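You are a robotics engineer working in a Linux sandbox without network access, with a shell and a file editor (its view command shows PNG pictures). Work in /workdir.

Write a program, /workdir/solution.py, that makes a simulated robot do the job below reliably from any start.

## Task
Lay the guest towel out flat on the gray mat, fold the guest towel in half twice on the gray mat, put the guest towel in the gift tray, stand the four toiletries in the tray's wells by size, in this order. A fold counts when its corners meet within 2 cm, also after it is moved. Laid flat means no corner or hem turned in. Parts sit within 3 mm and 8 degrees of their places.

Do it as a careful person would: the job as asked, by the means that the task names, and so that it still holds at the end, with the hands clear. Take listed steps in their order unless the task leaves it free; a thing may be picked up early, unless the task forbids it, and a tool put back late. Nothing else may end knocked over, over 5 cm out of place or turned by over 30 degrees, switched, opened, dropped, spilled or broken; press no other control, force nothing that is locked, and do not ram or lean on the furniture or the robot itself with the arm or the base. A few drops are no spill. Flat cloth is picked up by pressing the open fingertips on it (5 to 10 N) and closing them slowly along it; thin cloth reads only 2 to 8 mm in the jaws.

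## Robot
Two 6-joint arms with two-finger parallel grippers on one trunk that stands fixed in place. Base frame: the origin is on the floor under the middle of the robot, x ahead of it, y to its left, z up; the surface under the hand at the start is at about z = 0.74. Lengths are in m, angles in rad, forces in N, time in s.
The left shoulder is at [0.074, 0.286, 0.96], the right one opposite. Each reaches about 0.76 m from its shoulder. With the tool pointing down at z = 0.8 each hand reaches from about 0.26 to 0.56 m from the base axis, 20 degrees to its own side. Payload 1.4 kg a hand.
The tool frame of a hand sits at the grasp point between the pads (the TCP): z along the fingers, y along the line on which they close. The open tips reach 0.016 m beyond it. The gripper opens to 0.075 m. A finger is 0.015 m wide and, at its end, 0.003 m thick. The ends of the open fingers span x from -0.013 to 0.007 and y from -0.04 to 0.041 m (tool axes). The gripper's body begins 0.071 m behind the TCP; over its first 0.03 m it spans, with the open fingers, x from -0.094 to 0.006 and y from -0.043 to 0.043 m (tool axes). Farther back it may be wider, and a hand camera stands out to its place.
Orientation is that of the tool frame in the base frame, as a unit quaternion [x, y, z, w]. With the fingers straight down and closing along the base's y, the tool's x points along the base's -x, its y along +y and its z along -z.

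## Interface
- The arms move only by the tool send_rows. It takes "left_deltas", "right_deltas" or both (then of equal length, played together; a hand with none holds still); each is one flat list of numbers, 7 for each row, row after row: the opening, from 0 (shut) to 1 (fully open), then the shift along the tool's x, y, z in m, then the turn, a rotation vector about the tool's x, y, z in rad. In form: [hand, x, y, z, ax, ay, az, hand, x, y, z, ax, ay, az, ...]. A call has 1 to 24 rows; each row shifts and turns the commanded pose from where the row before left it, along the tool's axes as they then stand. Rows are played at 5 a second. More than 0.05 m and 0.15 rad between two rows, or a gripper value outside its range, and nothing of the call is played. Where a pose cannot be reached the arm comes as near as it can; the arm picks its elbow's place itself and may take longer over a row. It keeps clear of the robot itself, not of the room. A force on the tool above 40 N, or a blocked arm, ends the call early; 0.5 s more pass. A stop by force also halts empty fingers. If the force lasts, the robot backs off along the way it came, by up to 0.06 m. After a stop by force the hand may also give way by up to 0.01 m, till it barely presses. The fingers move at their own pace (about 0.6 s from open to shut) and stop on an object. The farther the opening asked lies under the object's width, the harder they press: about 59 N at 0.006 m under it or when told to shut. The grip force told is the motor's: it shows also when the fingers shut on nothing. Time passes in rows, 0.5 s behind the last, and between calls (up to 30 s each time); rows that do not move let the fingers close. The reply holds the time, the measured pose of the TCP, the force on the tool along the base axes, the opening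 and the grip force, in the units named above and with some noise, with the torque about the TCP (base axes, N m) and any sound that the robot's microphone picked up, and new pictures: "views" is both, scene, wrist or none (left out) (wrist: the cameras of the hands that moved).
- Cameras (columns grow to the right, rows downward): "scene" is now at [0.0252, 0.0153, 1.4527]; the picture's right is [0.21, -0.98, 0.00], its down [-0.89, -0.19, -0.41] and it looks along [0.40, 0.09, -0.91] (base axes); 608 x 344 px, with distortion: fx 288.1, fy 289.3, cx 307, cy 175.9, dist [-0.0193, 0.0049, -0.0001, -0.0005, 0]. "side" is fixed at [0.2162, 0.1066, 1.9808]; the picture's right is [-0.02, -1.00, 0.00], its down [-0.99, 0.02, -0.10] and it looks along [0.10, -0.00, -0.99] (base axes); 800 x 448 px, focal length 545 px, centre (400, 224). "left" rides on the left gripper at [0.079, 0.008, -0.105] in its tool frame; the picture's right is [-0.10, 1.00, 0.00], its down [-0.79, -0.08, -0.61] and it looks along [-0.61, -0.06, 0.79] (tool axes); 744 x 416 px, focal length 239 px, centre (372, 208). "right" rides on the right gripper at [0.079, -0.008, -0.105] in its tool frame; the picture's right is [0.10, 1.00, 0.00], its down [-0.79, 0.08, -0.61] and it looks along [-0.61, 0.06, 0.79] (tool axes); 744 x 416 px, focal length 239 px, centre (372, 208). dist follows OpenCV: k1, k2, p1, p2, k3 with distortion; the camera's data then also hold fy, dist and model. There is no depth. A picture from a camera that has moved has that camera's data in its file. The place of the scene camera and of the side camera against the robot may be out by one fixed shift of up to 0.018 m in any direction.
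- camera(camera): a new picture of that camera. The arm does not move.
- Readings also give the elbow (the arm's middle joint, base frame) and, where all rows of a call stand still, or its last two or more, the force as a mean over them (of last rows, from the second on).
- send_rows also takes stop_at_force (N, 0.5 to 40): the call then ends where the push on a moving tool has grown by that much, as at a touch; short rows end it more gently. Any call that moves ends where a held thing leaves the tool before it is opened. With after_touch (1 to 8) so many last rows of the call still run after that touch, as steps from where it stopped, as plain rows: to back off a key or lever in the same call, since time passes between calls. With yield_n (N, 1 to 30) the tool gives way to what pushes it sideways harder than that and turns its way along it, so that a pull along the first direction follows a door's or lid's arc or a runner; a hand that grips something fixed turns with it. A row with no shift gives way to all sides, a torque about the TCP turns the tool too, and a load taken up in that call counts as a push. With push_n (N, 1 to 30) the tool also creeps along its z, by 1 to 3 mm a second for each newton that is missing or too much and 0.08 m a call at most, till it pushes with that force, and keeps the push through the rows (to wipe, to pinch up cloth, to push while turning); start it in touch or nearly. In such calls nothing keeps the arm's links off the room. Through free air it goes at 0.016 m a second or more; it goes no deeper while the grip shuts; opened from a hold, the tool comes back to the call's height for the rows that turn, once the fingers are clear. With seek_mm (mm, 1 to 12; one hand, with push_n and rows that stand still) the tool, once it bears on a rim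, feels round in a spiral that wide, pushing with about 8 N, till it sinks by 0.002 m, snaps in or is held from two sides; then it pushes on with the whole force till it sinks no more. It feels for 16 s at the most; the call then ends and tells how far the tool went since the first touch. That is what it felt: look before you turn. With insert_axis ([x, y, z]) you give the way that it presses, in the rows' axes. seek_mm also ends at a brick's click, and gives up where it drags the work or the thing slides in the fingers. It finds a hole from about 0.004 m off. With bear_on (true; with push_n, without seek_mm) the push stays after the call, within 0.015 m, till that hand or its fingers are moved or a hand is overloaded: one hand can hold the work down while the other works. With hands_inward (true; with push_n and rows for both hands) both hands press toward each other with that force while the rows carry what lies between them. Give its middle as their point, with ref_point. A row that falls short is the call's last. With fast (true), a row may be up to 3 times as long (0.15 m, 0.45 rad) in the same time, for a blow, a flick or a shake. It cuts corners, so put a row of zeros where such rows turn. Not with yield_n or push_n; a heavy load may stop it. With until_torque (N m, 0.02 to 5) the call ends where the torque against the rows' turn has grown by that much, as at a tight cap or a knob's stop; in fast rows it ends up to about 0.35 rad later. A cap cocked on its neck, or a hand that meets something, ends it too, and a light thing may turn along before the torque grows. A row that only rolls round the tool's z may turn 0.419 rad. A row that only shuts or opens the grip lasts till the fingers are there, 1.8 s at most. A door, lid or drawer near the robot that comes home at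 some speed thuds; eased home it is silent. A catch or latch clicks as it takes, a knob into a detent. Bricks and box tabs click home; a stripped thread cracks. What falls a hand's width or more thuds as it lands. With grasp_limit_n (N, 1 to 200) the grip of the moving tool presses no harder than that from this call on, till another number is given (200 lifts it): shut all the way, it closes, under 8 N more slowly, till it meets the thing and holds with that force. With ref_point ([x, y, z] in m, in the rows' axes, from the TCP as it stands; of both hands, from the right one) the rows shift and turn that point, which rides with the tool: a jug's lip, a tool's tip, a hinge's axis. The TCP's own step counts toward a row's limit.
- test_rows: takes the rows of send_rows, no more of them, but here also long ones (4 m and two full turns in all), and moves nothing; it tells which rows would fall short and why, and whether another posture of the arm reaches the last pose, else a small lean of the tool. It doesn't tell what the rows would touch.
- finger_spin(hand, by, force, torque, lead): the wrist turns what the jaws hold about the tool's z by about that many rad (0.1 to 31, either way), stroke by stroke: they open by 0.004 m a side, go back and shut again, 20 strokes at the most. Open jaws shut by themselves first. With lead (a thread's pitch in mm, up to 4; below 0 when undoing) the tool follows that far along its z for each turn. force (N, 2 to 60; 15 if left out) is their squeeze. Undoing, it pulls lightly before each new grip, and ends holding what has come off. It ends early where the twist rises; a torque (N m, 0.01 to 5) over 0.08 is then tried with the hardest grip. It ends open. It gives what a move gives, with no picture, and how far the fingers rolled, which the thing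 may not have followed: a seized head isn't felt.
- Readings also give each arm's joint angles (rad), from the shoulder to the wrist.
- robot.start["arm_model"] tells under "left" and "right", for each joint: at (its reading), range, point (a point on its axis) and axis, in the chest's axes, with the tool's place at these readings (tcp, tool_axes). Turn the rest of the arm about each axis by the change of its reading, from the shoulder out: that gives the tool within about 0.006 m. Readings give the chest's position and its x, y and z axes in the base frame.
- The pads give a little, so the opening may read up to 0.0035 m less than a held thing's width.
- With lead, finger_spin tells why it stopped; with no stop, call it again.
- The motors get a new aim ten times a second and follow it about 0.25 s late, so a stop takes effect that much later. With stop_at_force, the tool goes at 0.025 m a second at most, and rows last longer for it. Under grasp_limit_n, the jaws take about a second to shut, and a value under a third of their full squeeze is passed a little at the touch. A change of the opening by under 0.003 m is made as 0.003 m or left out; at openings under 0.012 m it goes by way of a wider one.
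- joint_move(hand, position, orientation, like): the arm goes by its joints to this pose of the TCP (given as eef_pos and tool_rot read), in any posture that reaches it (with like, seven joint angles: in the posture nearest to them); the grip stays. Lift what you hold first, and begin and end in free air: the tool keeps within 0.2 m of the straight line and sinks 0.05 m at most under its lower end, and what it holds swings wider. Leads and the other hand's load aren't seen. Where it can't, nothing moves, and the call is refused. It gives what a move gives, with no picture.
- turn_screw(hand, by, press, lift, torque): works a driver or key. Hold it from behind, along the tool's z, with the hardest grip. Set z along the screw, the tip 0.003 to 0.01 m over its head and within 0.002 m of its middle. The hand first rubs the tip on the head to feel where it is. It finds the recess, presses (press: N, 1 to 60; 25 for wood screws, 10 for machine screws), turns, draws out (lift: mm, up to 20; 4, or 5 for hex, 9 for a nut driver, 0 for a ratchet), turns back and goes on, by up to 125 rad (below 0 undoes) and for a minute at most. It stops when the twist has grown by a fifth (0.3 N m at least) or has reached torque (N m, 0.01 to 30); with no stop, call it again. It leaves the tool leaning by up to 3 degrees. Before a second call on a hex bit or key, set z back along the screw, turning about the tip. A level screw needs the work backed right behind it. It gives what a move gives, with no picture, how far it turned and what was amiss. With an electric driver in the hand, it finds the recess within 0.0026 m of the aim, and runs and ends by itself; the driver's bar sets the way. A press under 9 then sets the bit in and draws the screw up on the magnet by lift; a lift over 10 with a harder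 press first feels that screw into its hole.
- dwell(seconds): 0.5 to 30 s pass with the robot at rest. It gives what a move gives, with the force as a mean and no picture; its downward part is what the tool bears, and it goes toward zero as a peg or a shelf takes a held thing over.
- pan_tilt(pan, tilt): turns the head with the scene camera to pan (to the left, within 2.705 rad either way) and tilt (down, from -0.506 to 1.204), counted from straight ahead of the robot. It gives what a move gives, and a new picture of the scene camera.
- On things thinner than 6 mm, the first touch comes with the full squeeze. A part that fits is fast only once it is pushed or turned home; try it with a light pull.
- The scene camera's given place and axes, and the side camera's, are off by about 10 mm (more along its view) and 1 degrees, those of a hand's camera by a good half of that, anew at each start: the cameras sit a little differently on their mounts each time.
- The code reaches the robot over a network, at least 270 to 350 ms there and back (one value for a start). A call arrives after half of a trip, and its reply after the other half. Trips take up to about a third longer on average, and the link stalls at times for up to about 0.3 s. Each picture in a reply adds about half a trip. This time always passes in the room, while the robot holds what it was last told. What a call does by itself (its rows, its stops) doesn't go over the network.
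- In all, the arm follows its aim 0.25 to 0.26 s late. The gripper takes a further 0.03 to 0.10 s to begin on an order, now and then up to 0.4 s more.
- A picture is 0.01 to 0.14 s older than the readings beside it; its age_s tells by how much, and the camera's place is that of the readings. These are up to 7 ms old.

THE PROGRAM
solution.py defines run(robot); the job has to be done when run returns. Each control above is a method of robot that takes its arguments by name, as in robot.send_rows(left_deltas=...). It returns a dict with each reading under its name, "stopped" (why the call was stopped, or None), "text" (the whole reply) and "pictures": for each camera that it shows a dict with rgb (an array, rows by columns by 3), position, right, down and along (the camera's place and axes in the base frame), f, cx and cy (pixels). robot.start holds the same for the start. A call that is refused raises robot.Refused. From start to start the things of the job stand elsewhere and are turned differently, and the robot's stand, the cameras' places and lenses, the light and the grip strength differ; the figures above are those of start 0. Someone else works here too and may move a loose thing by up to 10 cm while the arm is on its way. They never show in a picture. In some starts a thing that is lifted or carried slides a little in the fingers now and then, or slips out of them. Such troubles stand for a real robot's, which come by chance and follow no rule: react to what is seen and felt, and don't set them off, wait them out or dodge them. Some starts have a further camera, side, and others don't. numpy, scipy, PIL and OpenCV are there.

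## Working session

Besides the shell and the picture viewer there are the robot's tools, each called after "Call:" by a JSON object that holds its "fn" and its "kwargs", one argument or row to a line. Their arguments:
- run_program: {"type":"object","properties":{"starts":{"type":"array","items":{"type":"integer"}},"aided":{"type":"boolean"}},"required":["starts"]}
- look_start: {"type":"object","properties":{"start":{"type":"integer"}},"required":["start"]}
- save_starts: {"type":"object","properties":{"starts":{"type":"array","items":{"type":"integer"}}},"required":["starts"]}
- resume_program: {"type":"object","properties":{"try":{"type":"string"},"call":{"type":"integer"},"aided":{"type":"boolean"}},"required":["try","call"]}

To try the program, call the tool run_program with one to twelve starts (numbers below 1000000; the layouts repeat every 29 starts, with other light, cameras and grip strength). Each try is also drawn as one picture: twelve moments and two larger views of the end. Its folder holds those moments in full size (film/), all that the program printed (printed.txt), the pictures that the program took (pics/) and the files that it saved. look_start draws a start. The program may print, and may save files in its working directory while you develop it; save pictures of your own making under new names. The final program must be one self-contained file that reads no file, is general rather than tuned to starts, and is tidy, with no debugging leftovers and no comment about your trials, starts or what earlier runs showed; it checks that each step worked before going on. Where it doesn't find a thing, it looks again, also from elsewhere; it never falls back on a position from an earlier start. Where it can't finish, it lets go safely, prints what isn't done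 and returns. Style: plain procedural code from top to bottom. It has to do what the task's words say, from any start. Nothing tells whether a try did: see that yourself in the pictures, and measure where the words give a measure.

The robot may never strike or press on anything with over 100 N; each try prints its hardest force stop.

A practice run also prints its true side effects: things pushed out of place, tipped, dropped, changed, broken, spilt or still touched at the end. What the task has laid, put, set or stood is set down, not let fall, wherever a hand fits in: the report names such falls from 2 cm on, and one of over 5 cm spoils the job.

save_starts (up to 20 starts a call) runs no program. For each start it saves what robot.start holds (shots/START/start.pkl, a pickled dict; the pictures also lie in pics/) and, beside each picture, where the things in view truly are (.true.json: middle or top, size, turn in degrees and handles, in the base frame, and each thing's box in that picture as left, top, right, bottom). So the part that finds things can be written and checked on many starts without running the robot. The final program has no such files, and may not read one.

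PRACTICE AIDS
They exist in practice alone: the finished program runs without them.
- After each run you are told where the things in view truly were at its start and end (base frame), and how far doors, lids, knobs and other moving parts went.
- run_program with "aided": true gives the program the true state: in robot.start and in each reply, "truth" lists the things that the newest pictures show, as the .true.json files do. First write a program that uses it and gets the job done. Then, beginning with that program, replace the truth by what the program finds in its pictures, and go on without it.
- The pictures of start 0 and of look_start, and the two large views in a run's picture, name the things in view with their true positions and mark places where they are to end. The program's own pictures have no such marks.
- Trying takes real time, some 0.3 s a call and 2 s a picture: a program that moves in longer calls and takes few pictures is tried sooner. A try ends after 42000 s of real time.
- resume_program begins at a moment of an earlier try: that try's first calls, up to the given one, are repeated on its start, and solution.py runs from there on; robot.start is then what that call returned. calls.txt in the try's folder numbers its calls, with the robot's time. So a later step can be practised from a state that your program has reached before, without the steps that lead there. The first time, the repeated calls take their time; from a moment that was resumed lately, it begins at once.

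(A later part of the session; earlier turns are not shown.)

```bash
cd /workdir && cat src/x16.py src/dev.py src/l_main.py
```

```text
DEV_VIEWS,DEV_SCENE,DEV_BOTH=None,None,'wrist'
def now(): return state['reply']['time_s']
def fake(): return 'fake' in os.getcwd()
def after(tag,z):
    park(HANDS); rim,shown=towel_outline(z); return rim,tw(tag)
def look_packet(tag,heading_,order,tray=False):
    rim,c=after(tag,0.772 if tray else 0.757); pose,half=packet_pose(rim,heading_); log('packet',pose,half)
    return rim,pose,half,c[order][:,:2]
def peek_at(corner,angle,z,hands,tag,sign=1):
    e,h=ray(angle),sign*left_of(ray(angle)); m=corner-0.01*(e+h); used=None
    for name,a,b,up in [('top',0.02,0.02,0.16),('diag',0.06,0.06,0.13)][:1 if tag=='2' else 2]:
        opts=[(peek_pose(k,at(m+e*a+h*b,z+up+more),at(m,z)),k,more) for k in hands for more in (0,0.03) if length(m-arm_base(k))<0.68 and used in (None,k)]
        if not opts: return
        (goal,cost),k,more=min(opts,key=lambda o:o[0][1]+20*o[2]+2*length(m-arm_base(o[1])))
        log('peek',name,k,more,round(cost,2),goal[1])
        if cost<3: used=k; travel({k:goal},JAW,'wrist'); tw(name+tag)
def peek_packet(pose,half,tray,hands=HANDS):
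    peek_at(from_frame(half,pose),pose[2],(FLOOR if tray else MAT_TOP)+0.014,hands,'4')
def span(c): return 0 if fake() else length(c[:,None]-c).max()
def strip_look(tag):
    rim,c=after(tag,0.749); y=np.argsort(c[:,1]); R=y[:2][np.argsort(c[y[:2],2])]; L=y[2:][np.argsort(c[y[2:],2])]; order=[L[0],L[1],R[1],R[0]][::-1]
    return rim,([3,3,2,2] if fake() else order),fake() or max(span(c[R,:2]),span(c[L,:2]))<0.025 and length(c[L[0]]-c[R[0]])>0.34
HOWS=[(0.0,0.022,0.035,0.065,0.025,0.45,15),(0.6,0.022,0.022,0.07,0.025,0.45,15),(0.0,0.02,0.06,0.065,0.025,0.45,15),(0.3,0.025,0.028,0.06,0.008,0.45,15),(0.0,0.03,0.035,0.06,0.025,0.2,200),(0.6,0.016,0.016,0.06,0.012,0.45,200),(0.0,0.015,0.035,0.072,0.012,0.45,15)]
FOLDS=[dict(depth2=0.05,squeeze=5.5,high2=0.005),dict(depth2=0.06,squeeze=5.5,high2=0.0),dict(depth2=0.05,squeeze=12,high2=0.005),dict(depth2=0.04,squeeze=5.5,high2=-0.01)]
def run(robot):
    global V,DEV_VIEWS
    n=startno(); robot=Spy(robot); begin(robot); v=n//29%12; state['late']=1000
    V=dict(way=-1,cant2=0.95,from2=0.027,jaw2=0.026,hands=['left'],hang=0.46,thin=0.0016*(v%2),rise4=(0.003,0.005)[v//2%2],short2=0.004,
           inset=0.02,flap1=dict(left=0.040,right=0.039),across2=-0.003,end=1060)
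    if fake(): survey(); truth_solids()
    else: log('survey',look_around(),state.get('mat'),state.get('tray'),true_thing('gift tray'),state['solids'].get('board'),true_thing('black prep board'))
    place=state['place']=work_place(); log('place',place); k=f=v; lies,corner='heap',None
    home=np.append(from_frame([0.085,-0.07+max(0.36-place[1],0)],place),place[2]-np.pi/2)
    for cycle in range(4):
        try:
            glide=0.005*((v//3+cycle)%2); V.update(pre=dict(left=-glide,right=-glide))
            state['fine']=False; DEV_VIEWS=None
            if now()>V['end']-60: return
            rim=lay_flat(lies,corner); lies,corner='anyhow',None
            if rim is None: return
            log('FLAT'); log(V)
            if now()>V['end']-70: return
            if not first_fold(rim): log('MISS'); let_go(); continue
            rim,order,good=strip_look('fold1'); DEV_VIEWS='wrist'
            nl,nr,fr,fl=corners_of(rim)
            peek_at(fl,place[2],0.749,['left'],'2'); peek_at(fr,place[2],0.749,HANDS,'2',-1)
            for trial in range(2):
                nl,nr,fr,fl=corners_of(rim); shift=np.array([max(0.25-nl[0],-0.04),np.clip(0.2-fr[1],0,0.12)])
                if (v//6+cycle+trial)%2 and length(shift)>0.025 and not fake():
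                    slide('left',(nl+fl)/2+unit(fr-fl)*0.06,shift); rim,order,good=strip_look('fold1')
                V.update(FOLDS[f%4]); f+=1; log(V); state['fine']=False
                done=second_fold(rim)
                if not done: log('MISS'); let_go(); break
                state['expect']=None; state['fine']=True
                rim,pose,half,c=look_packet('fold2',place[2]-np.pi/2,order); done=span(c)<0.09
                if not done: break
                peek_packet(pose,half,False,['left'])
                stroke('left',from_frame(half-[0.12,0.028],pose),from_frame(half-[-0.005,0.028],pose),0.027)
                rim,pose,half,c=look_packet('after stroke',pose[2],order)
                if trial or cycle or span(c)<0.017 and v%2 or fake(): break
                done=open_second(rim,pose,half)
                if not done: log('MISS'); let_go(); break
                rim,order,done=strip_look('fold1')
                if not done: lies='strip'; break
            if not done: continue
            for op in range(4):
                if now()>V['end'] or span(c)>0.05: break
                V['how']=HOWS[k%7]; k+=1; log('how',V['how']); V['hands']=HANDS
                inside=ground(pose[:2])>0.75; into=op==2 and not inside
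                goals,floor=(tray_poses(half),FLOOR) if into else ([home+[0,0,-0.3*V['how'][0]]],MAT_TOP)
                if inside: goals=[handy_pose(home,half),home]
                cost,hand,grip,end=plan_carry(pose,half,goals,floor); log('op',into,cost)
                if cost>1.5 and not inside:
                    goal=handy_pose(pose,half) if into else goals[0]; state['expect']=goal; log('op slide',goal)
                    slide('left',pose[:2],goal[:2]-pose[:2],wrap(goal[2]-pose[2]))
                    rim,pose,half,c=look_packet('after slide',goal[2],order); log('lies',pose-goal)
                    cost,hand,grip,end=plan_carry(pose,half,goals,floor); log('op',into,cost)
                if cost>13: continue
                if not carry_packet(rim,hand,grip,end): log('MISS'); let_go(); end=grip
                state['expect']=end['pose']; inside=ground(end['pose'][:2])>0.75
                rim,pose,half,c=look_packet('after tray' if inside else 'after mat',end['pose'][2],order,inside); log('lies',in_frame(pose,end['pose']),wrap(pose[2]-end['pose'][2]))
                if span(c)<0.06: peek_packet(pose,half,inside)
            if now()>V['end']-90: return
            if span(c)>0.06 or ground(pose[:2])>0.75: continue
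            if length(pose[:2]-home[:2])>0.05 or abs(wrap(pose[2]-home[2]))>0.25:
                state['expect']=home; slide('left',pose[:2],home[:2]-pose[:2],wrap(home[2]-pose[2])); rim,pose,half,c=look_packet('after slide',home[2],order)
            state['fine']=False; DEV_VIEWS=None
            if (v+cycle)%3:
                log('REDO reverse')
                if open_second(rim,pose,half): lies='strip'
                else: log('MISS'); let_go()
            else:
                log('REDO hang')
                grip=clamp(from_frame(half-[0,0.02],pose),-ray(pose[2]),1,0.04,1,0.3,MAT_TOP+3*LAYER); grip['rise']=0.001
                if take({'left':grip},rim): corner=swing(grip,pose[:2],False)
                if corner is None: log('MISS'); let_go()
            if fake(): return
        except Exception:
            import traceback; log('ERROR',traceback.format_exc()); let_go(); lies,corner='anyhow',None

# ---- DEV
import os, pickle, time as _time
np.set_printoptions(precision=4,suppress=True,linewidth=200)
def startno(): return int(os.getcwd().split('start')[-1].split('_')[0])
def log(*a):
    with open('log.txt','a') as f: print(f"[{state['reply']['time_s']:.0f}]" if state else '',*a,file=f)
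class Spy:
    def __init__(s,robot):
        os.makedirs('pics',exist_ok=True); s.r=robot; s.start=robot.start; s.Refused=robot.Refused; s.seen=set(os.listdir('pics')); s.n=0; s.t0=_time.time(); s.truth=robot.start.get('truth'); s.known={}; s.note(s.truth)
        s.rec('start',{},robot.start,sorted(f for f in s.seen if f.endswith('png')))
    def note(s,t):
        for th in (t if isinstance(t,list) else t['things']) if t else []:
            if 'centre' in th: s.known[th['name']]=th
    def rec(s,name,kw,r,files):
        d={k:v for k,v in r.items() if k!='pictures'}
        d['pictures']={c:{k:v for k,v in p.items() if k!='rgb'} for c,p in (r.get('pictures') or {}).items()}
        with open('trace.pkl','ab') as f: pickle.dump(dict(n=s.n,call=name,kw=kw,reply=d,files=files,real=_time.time()-s.t0,aim=dict(state.get('aim',{})),mount=dict(state.get('mount',{})),st={k:state.get(k) for k in ('error','head','cast','mat','mount','tray','solids','things')}),f)
    def __getattr__(s,name):
        fn=getattr(s.r,name)
        def call(**kw):
            r=fn(**kw); s.n+=1
            now=set(os.listdir('pics')); files=sorted(f for f in now-s.seen if f.endswith('png')); s.seen=now
            s.rec(name,kw,r,files)
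            if r.get('truth'): s.truth=r['truth']; s.note(s.truth)
            hs=[h for h in HANDS if h+'_deltas' in kw]
            with open('log.txt','a') as f:
                print(f"  #{s.n} t={r.get('time_s')} real={_time.time()-s.t0:.0f} {name}",{k:(len(v)//7 if 'deltas' in k else v) for k,v in kw.items()},
                  *[f"{h[0]} {r[h+'_eef_pos']} F{r[h+'_ft_force']} w{r[h+'_grip_width']} g{r[h+'_finger_force']}" for h in hs if h+'_eef_pos' in r],(r.get('stopped') or '')[:90],['NOTE '+l[:170] for l in r['text'].split('\n') if 'out of reach' in l or 'leant' in l or 'sound' in l or 'thud' in l] or '',files,file=f)
            return r
        return call
def true_thing(name): return state['robot'].known.get(name)
def tw(tag=''):
    T=true_thing('guest towel')
    if T is None: log(tag,'no towel'); return state.get('T')
    c=np.array(T['own_corners']); state['T']=c
    log(tag,'TOWEL',c.tolist(),'open',T['lies_open'],'top',T['top_z'],'edges',np.round(np.linalg.norm(c-np.roll(c,-1,0),axis=1),3),'diag',np.round(np.linalg.norm(c[:2]-c[2:],axis=1),3))
    return c
def truth_solids():
    t,b=true_thing('gift tray'),true_thing('black prep board')
    if t: state['tray']=np.array([*t['centre'][:2],np.radians(t['yaw'])]); state['solids'].update(tray_solids(state['tray']))
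    state['solids']['board']=(np.array([*b['centre'][:2],np.radians(b['yaw']+90)]) if b else state['mat']+[-0.01,-0.28,0],BOARD_HALF,0,BOARD_TOP)
    for k in ['hand cream pot','bath salts tube','rose oil vial','balm stick']:
        t=true_thing(k)
        if t: state['solids'][k]=(np.array([*t['centre'][:2],0]),np.zeros(2),max(t['size'][:2])/2,t['foot_top_z'][1])
def next_job():
    import json,fcntl
    with open('/workdir/tmp/queue.json','r+') as f:
        fcntl.flock(f,fcntl.LOCK_EX); q=json.load(f); job=q.pop(0); f.seek(0); f.truncate(); json.dump(q,f)
    return job
def restore(run):
    t=state['reply']['time_s']; tr=[]
    with open(f'/workdir/runs/{run}/trace.pkl','rb') as f:
        while True:
            try: tr.append(pickle.load(f))
            except EOFError: break
    k=min(range(len(tr)-1),key=lambda k:abs((tr[k]['reply'].get('time_s') or -9)-t))
    state.update({a:b for a,b in tr[k+1]['st'].items() if b is not None}); state['aim']=tr[k+1]['aim']
    state['sent']={h:reading_for(h,*state['aim'][h]) for h in HANDS}
    state['jaw']={h:(0.0 if grip_width(h)<0.015 else min(grip_width(h),JAW)) for h in HANDS}
    for e in tr[:k+1]: state['robot'].note(e['reply'].get('truth'))
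    log('restored',run,tr[k]['n'],t,tr[k]['reply']['time_s'])
def play(legs,**k):
    return move({h:[l[h] for l in legs] for h in legs[0]},**k)
NAMES={'pot':'hand cream pot','tube':'bath salts tube','vial':'rose oil vial','balm':'balm stick'}
def off_truth(name,foot,axes):
    t=true_thing(NAMES[name])
    return 'no truth' if t is None else f"off {np.round((foot+axes[:,2]*TOILETRIES[name][4]/2-t['centre'])*1000,1)} tilt {np.degrees(np.arccos(min(axes[2,2],1))):.0f}/{t['tilt']}"
def truth_in_well(name):
    t,y=true_thing(NAMES[name]),true_thing('gift tray')
    if t is None or y is None: return 'no truth'
    return f"TRUE {np.round((t['centre'][:2]-from_frame([WELL_LINE,WELLS[name][0]],np.array([*y['centre'][:2],np.radians(y['yaw'])])))*1000,1)} z {t['foot_top_z'][0]} tilt {t['tilt']}"
def true_pair(a,b):
    if state.get('T') is None: return '??'
    return ''.join('ABCD'[d.argmin()] if d.min()<0.02 else '-' for d in [length(state['T'][:,:2]-p) for p in (a,b)])
def dev_late(): return state['reply']['time_s']>state.get('late',1e9)


# ---------------------------------------------------------------- the job

def look_around():
    """Learn how the robot stands, and where mat, tray, board and toiletries are; returns whether all of them showed."""
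    if not any(survey() and state["tray"] is not None for _ in range(3)):
        return False
    note_tray(state["tray"])
    for view in other_views():
        board = find_board(view, state["tray"])
        if board is not None:
            state["solids"]["board"] = board, BOARD_HALF, 0.0, BOARD_TOP
            break
    take_stock(set())
    return True
```

```bash
cd /workdir && sed -n '/^def packet_grip/,$p' tmp/src_029/i_fold.py && cat src/x15.py | sed -n 1,58p
```

```text
def packet_grip(make, pose, half, side, **rest):
    """A grip on the folded towel's open end; its frame's x runs to that end, and the corners lie to the left."""
    askew, inset, depth = V["how"][:3]
    grip = make(from_frame(half - [0, inset], pose), -ray(pose[2] + askew), side, depth, 4, play=0.1, **rest)
    if grip["kind"] == "clamp" and grip["floor"] > MAT_TOP:
        grip["jaw"] = depth + 0.008
    return {**grip, "pose": pose, "hang": (2 * half - [0, inset]) @ ray(askew) - depth - 0.01}


def laying_packet(end):
    track = laying(end, end["hang"], V["drag"])
    if end.get("cant"):
        track = track[:2] + [hover(end, end["hang"] + V["drag"] - 0.08, end["hang"] - 0.05, 0.7 * end["cant"]), hover(end, 0.0, 0.03, end["cant"])]
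    return track


def strain(hand, grip):
    """What a grip on all layers costs a hand: it holds them best upright, within easy reach."""
    out = grip["spot"] - arm_base(hand)
    return fit_turn(hand, grip) + 3 * abs(grip["turn"][1]) + 3 * max(length(out) - 0.42, 0) + 0.1 * abs(wrap(grip["yaw"] - heading(out)))


def plan_carry(pose, half, goals, floor):
    """The cheapest way to take the folded towel from a pose to one of the goals: its cost, the hand, and the two grips."""
    plans = []
    for hand in V["hands"]:
        for side in (1, -1):
            grip = packet_grip(clamp, pose, half, side, floor=ground(pose[:2]))
            cost = strain(hand, grip)
            for goal in goals if cost < 10 else []:
                end = packet_grip(landing, goal, half, side, floor=floor)
                plans.append((cost + steady_tilt(hand, end, laying_packet) + strain(hand, end), hand, grip, end))
    return min(plans, key=lambda plan: plan[0], default=(np.inf, None, None, None))


def tray_poses(half):
    """The two ways in which the folded towel can lie in the tray's compartment, with the spare length at its open end."""
    lies = state["tray"][2] + np.array([0.5, -0.5]) * np.pi
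    return [np.append(from_frame(COMPARTMENT, state["tray"]) - ray(lie) * np.clip(0.107 - half[0], 0, 0.015), lie) for lie in lies]


def handy_pose(pose, half):
    """A pose on the mat to which the folded towel can be carried, and from which it goes best into the tray."""
    options = []
    for hand in HANDS:
        for side in (1, -1):
            ends = [packet_grip(landing, goal, half, side, floor=FLOOR) for goal in tray_poses(half)]
            options.append((min(strain(hand, end) for end in ends), hand, side))
    _, hand, side = min(options)
    log("tray hands", options)
    options = []
    for turned in V["way"] * np.array([0.5, 0.65, 0.8, 0.95]) * np.pi:
        for spot in plan_grid(0.04, (0.09, -0.14), (0.18, 0.15)).reshape(-1, 2):
            goal = np.append(from_frame(spot, state["place"]), state["place"][2] + turned)
            corners = from_frame(box_points([*-half, 0], [*half, 0], (5, 5, 1))[:, :2], goal)
            if room_around(corners).min() > 0.035 and box_distance(in_frame(corners, state["mat"]), MAT).max() < -0.01:
                grip = packet_grip(clamp, goal, half, side)
                stretch = max(length(grip["spot"] - arm_base(h)) for h in (hand, "left"))
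                options.append((3 * max(stretch - 0.4, 0.33 - stretch, 0) + 0.1 * abs(wrap(goal[2] - pose[2])) + 0.5 * length(goal[:2] - pose[:2]), goal, grip))
    found = [(cost + strain(hand, grip), goal) for cost, goal, grip in sorted(options, key=lambda option: option[0])[:12]]
    log("handy", [(round(float(c), 2), g) for c, g in found[:4]])
    return min(found, key=lambda option: option[0], default=(0, pose))[1]


def carry_packet(rim, hand, grip, end):
    """Hang the folded towel up by all its layers at its open end, and lay it down as the end grip tells."""
    log("carry", hand, grip["side"], grip["turn"], end["turn"], end["pose"])
    if not take({hand: grip}, rim, V["squeeze"]):
        return False
    tw("nipped")
    if V["how"][3] == "slip":
        end["turn"][2] = 0.0
        end["cant"] = slant_for(hand, end, 0.022, 0.45, V["cant3"], V["jaw3"])
    track, hang = laying_packet(end), end["hang"]
    top, wish = track[0]
    passed = np.linspace(grip["spot"] + grip["inward"] * 0.8 * hang, top[:2], 20)
    under = [solid[3] for solid in state["solids"].values() if box_distance(in_frame(passed, solid[0]), solid[1]).min() < 0.13]
    high = max(max(under + [MAT_TOP]) + hang + 0.04, top[2])
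    lift = [hover(grip, *stop) for stop in ((0.005, 0.04, 0.6), (0.25 * hang, 0.7 * hang, 0.4), (0.7 * hang, hang + 0.02, 0.2), (0.8 * hang, high - grip["floor"], 0.0))]
    if not carry({hand: lift}, 0.03):
        return False
    first = aimed_angles(hand)
    places = sweep(hand, aimed_tip(hand), at(top, high), 4)
    if not carry({hand: [(place, first + (unwound(hand, top, wish) - first) * k / 4) for k, place in enumerate(places)]}, 0.04):
        return False
    if not carry({hand: track[:1] * 4}, 0.03, DEV_BOTH):
        return False
    tw("over4")
    if not carry({hand: track}, 0.022):
        return False
    if V["how"][3] == "slip":
        settle({hand: air_step(hand, *track[-1])[:2]}, 0.004, 1)
        slip_out(hand, end, 0.013, 0.45, V["jaw3"])
        return True
    end["kind"] = "clamp"
    move({hand: [clamp_step(end, 0.0, UP * 0.012, 3)]})
    settle({hand: clamp_step(end, 0.0, UP * 0.012)[:2]}, 0.003, 1)
    set_down({hand: end}, 0.012, V["brush3"])
    return True

DEV_VIEWS,DEV_SCENE,DEV_BOTH=None,None,'wrist'
def now(): return state['reply']['time_s']
def fake(): return 'fake' in os.getcwd()
def after(tag,z):
    park(HANDS); rim,shown=towel_outline(z); return rim,tw(tag)
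def look_packet(tag,heading_,order,tray=False):
    rim,c=after(tag,0.772 if tray else 0.757); pose,half=packet_pose(rim,heading_); log('packet',pose,half)
    return rim,pose,half,c[order][:,:2]
def peek_packet(pose,half,tray,hands=HANDS):
    e,h=ray(pose[2]),left_of(ray(pose[2])); z=(FLOOR if tray else MAT_TOP)+0.014; m=from_frame(half-0.01,pose); used=None
    for name,a,b,up in [('top',0.02,0.02,0.16),('diag',0.06,0.06,0.13)]:
        opts=[(peek_pose(k,at(m+e*a+h*b,z+up+more),at(m,z)),k,more) for k in hands for more in (0,0.03) if length(m-arm_base(k))<0.68 and used in (None,k)]
        (goal,cost),k,more=min(opts,key=lambda o:o[0][1]+20*o[2]+2*length(m-arm_base(o[1])))
        log('peek',name,k,more,round(cost,2),goal[1])
        if cost<3: used=k; travel({k:goal},JAW,'wrist'); tw(name+'4')
def span(c): return length(c[:,None]-c).max()
HOWS=[(0.0,0.027,0.05,'slip'),(0.6,0.005,0.062,'pin'),(0.0,0.045,0.05,'slip'),(0.0,0.027,0.05,'pin'),(0.6,0.005,0.062,'slip'),(0.3,0.015,0.062,'slip')]
def run(robot):
    global V,DEV_VIEWS
    n=startno(); robot=Spy(robot); begin(robot); v=n//29%12; state['late']=620
    V=dict(way=-1,cant2=0.9,pre=dict(left=0.0,right=0.0),squeeze=12,from2=0.027,cant3=0.75,jaw2=0.022,jaw3=0.036,hands=['left'],
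           inset=0.02,flap1=dict(left=0.040,right=0.039),across2=-0.003,drag=0.01,brush3=0.0,end=700)
    if fake(): survey(); truth_solids()
    else: log('survey',look_around(),state.get('mat'),state.get('tray'),true_thing('gift tray'),state['solids'].get('board'),true_thing('black prep board'))
    state['place']=work_place(); log('place',state['place']); k=v
    for cycle in range(3):
        V.update(depth2=(0.035,0.05,0.05)[(v+cycle)%3],high2=(-0.025,0.005)[(v//3+cycle)%2]); log(V)
        state['fine']=False; DEV_VIEWS=None; state['robot'].robot_reset=True
        if now()>V['end']-170: return
        rim=lay_flat()
        if rim is None: return
        log('FLAT'); DEV_VIEWS='wrist'
        if not first_fold(rim): log('MISS'); let_go(); continue
        rim,c=after('fold1',0.749); y=np.argsort(c[:,1]); R=y[:2][np.argsort(c[y[:2],2])]; L=y[2:][np.argsort(c[y[2:],2])]; order=[L[0],L[1],R[1],R[0]][::-1]
        if fake(): order=[3,3,2,2]
        if not second_fold(rim): log('MISS'); let_go(); continue
        state['expect']=None; state['fine']=True
        rim,pose,half,c=look_packet('fold2',-np.pi/2,order); peek_packet(pose,half,False,['left'])
        for op in range(5):
            if now()>V['end'] and not fake() or span(c)>0.05 and not fake(): break
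            V['how']=HOWS[k%6]; k+=1; log('how',V['how'])
            goal=np.append(from_frame([0.115,0.02],state['place']),state['place'][2]-np.pi/2-0.25-0.8*V['how'][0])
            cost,hand,grip,end=plan_carry(pose,half,[goal],MAT_TOP); log('op mat',cost)
            if cost>1.5:
                state['expect']=goal; log('op slide',goal)
                slide('left',pose[:2],goal[:2]-pose[:2],wrap(goal[2]-pose[2]))
                rim,pose,half,c=look_packet('after slide',goal[2],order); log('lies',pose-goal)
                cost,hand,grip,end=plan_carry(pose,half,[goal],MAT_TOP); log('op mat',cost)
            if cost>12: break
            if not carry_packet(rim,hand,grip,end): log('MISS'); let_go(); end=grip
            state['expect']=end['pose']
            rim,pose,half,c=look_packet('after mat',end['pose'][2],order); log('lies',in_frame(pose,end['pose']),wrap(pose[2]-end['pose'][2]))
            if span(c)>0.06 and not fake(): break
            pat('left',from_frame(half-[0.032,0.034],pose),pose[2],0.775)
            peek_packet(pose,half,False,['left'])
            rim,pose,half,c=look_packet('after pat',pose[2],order)
        if fake(): return
```

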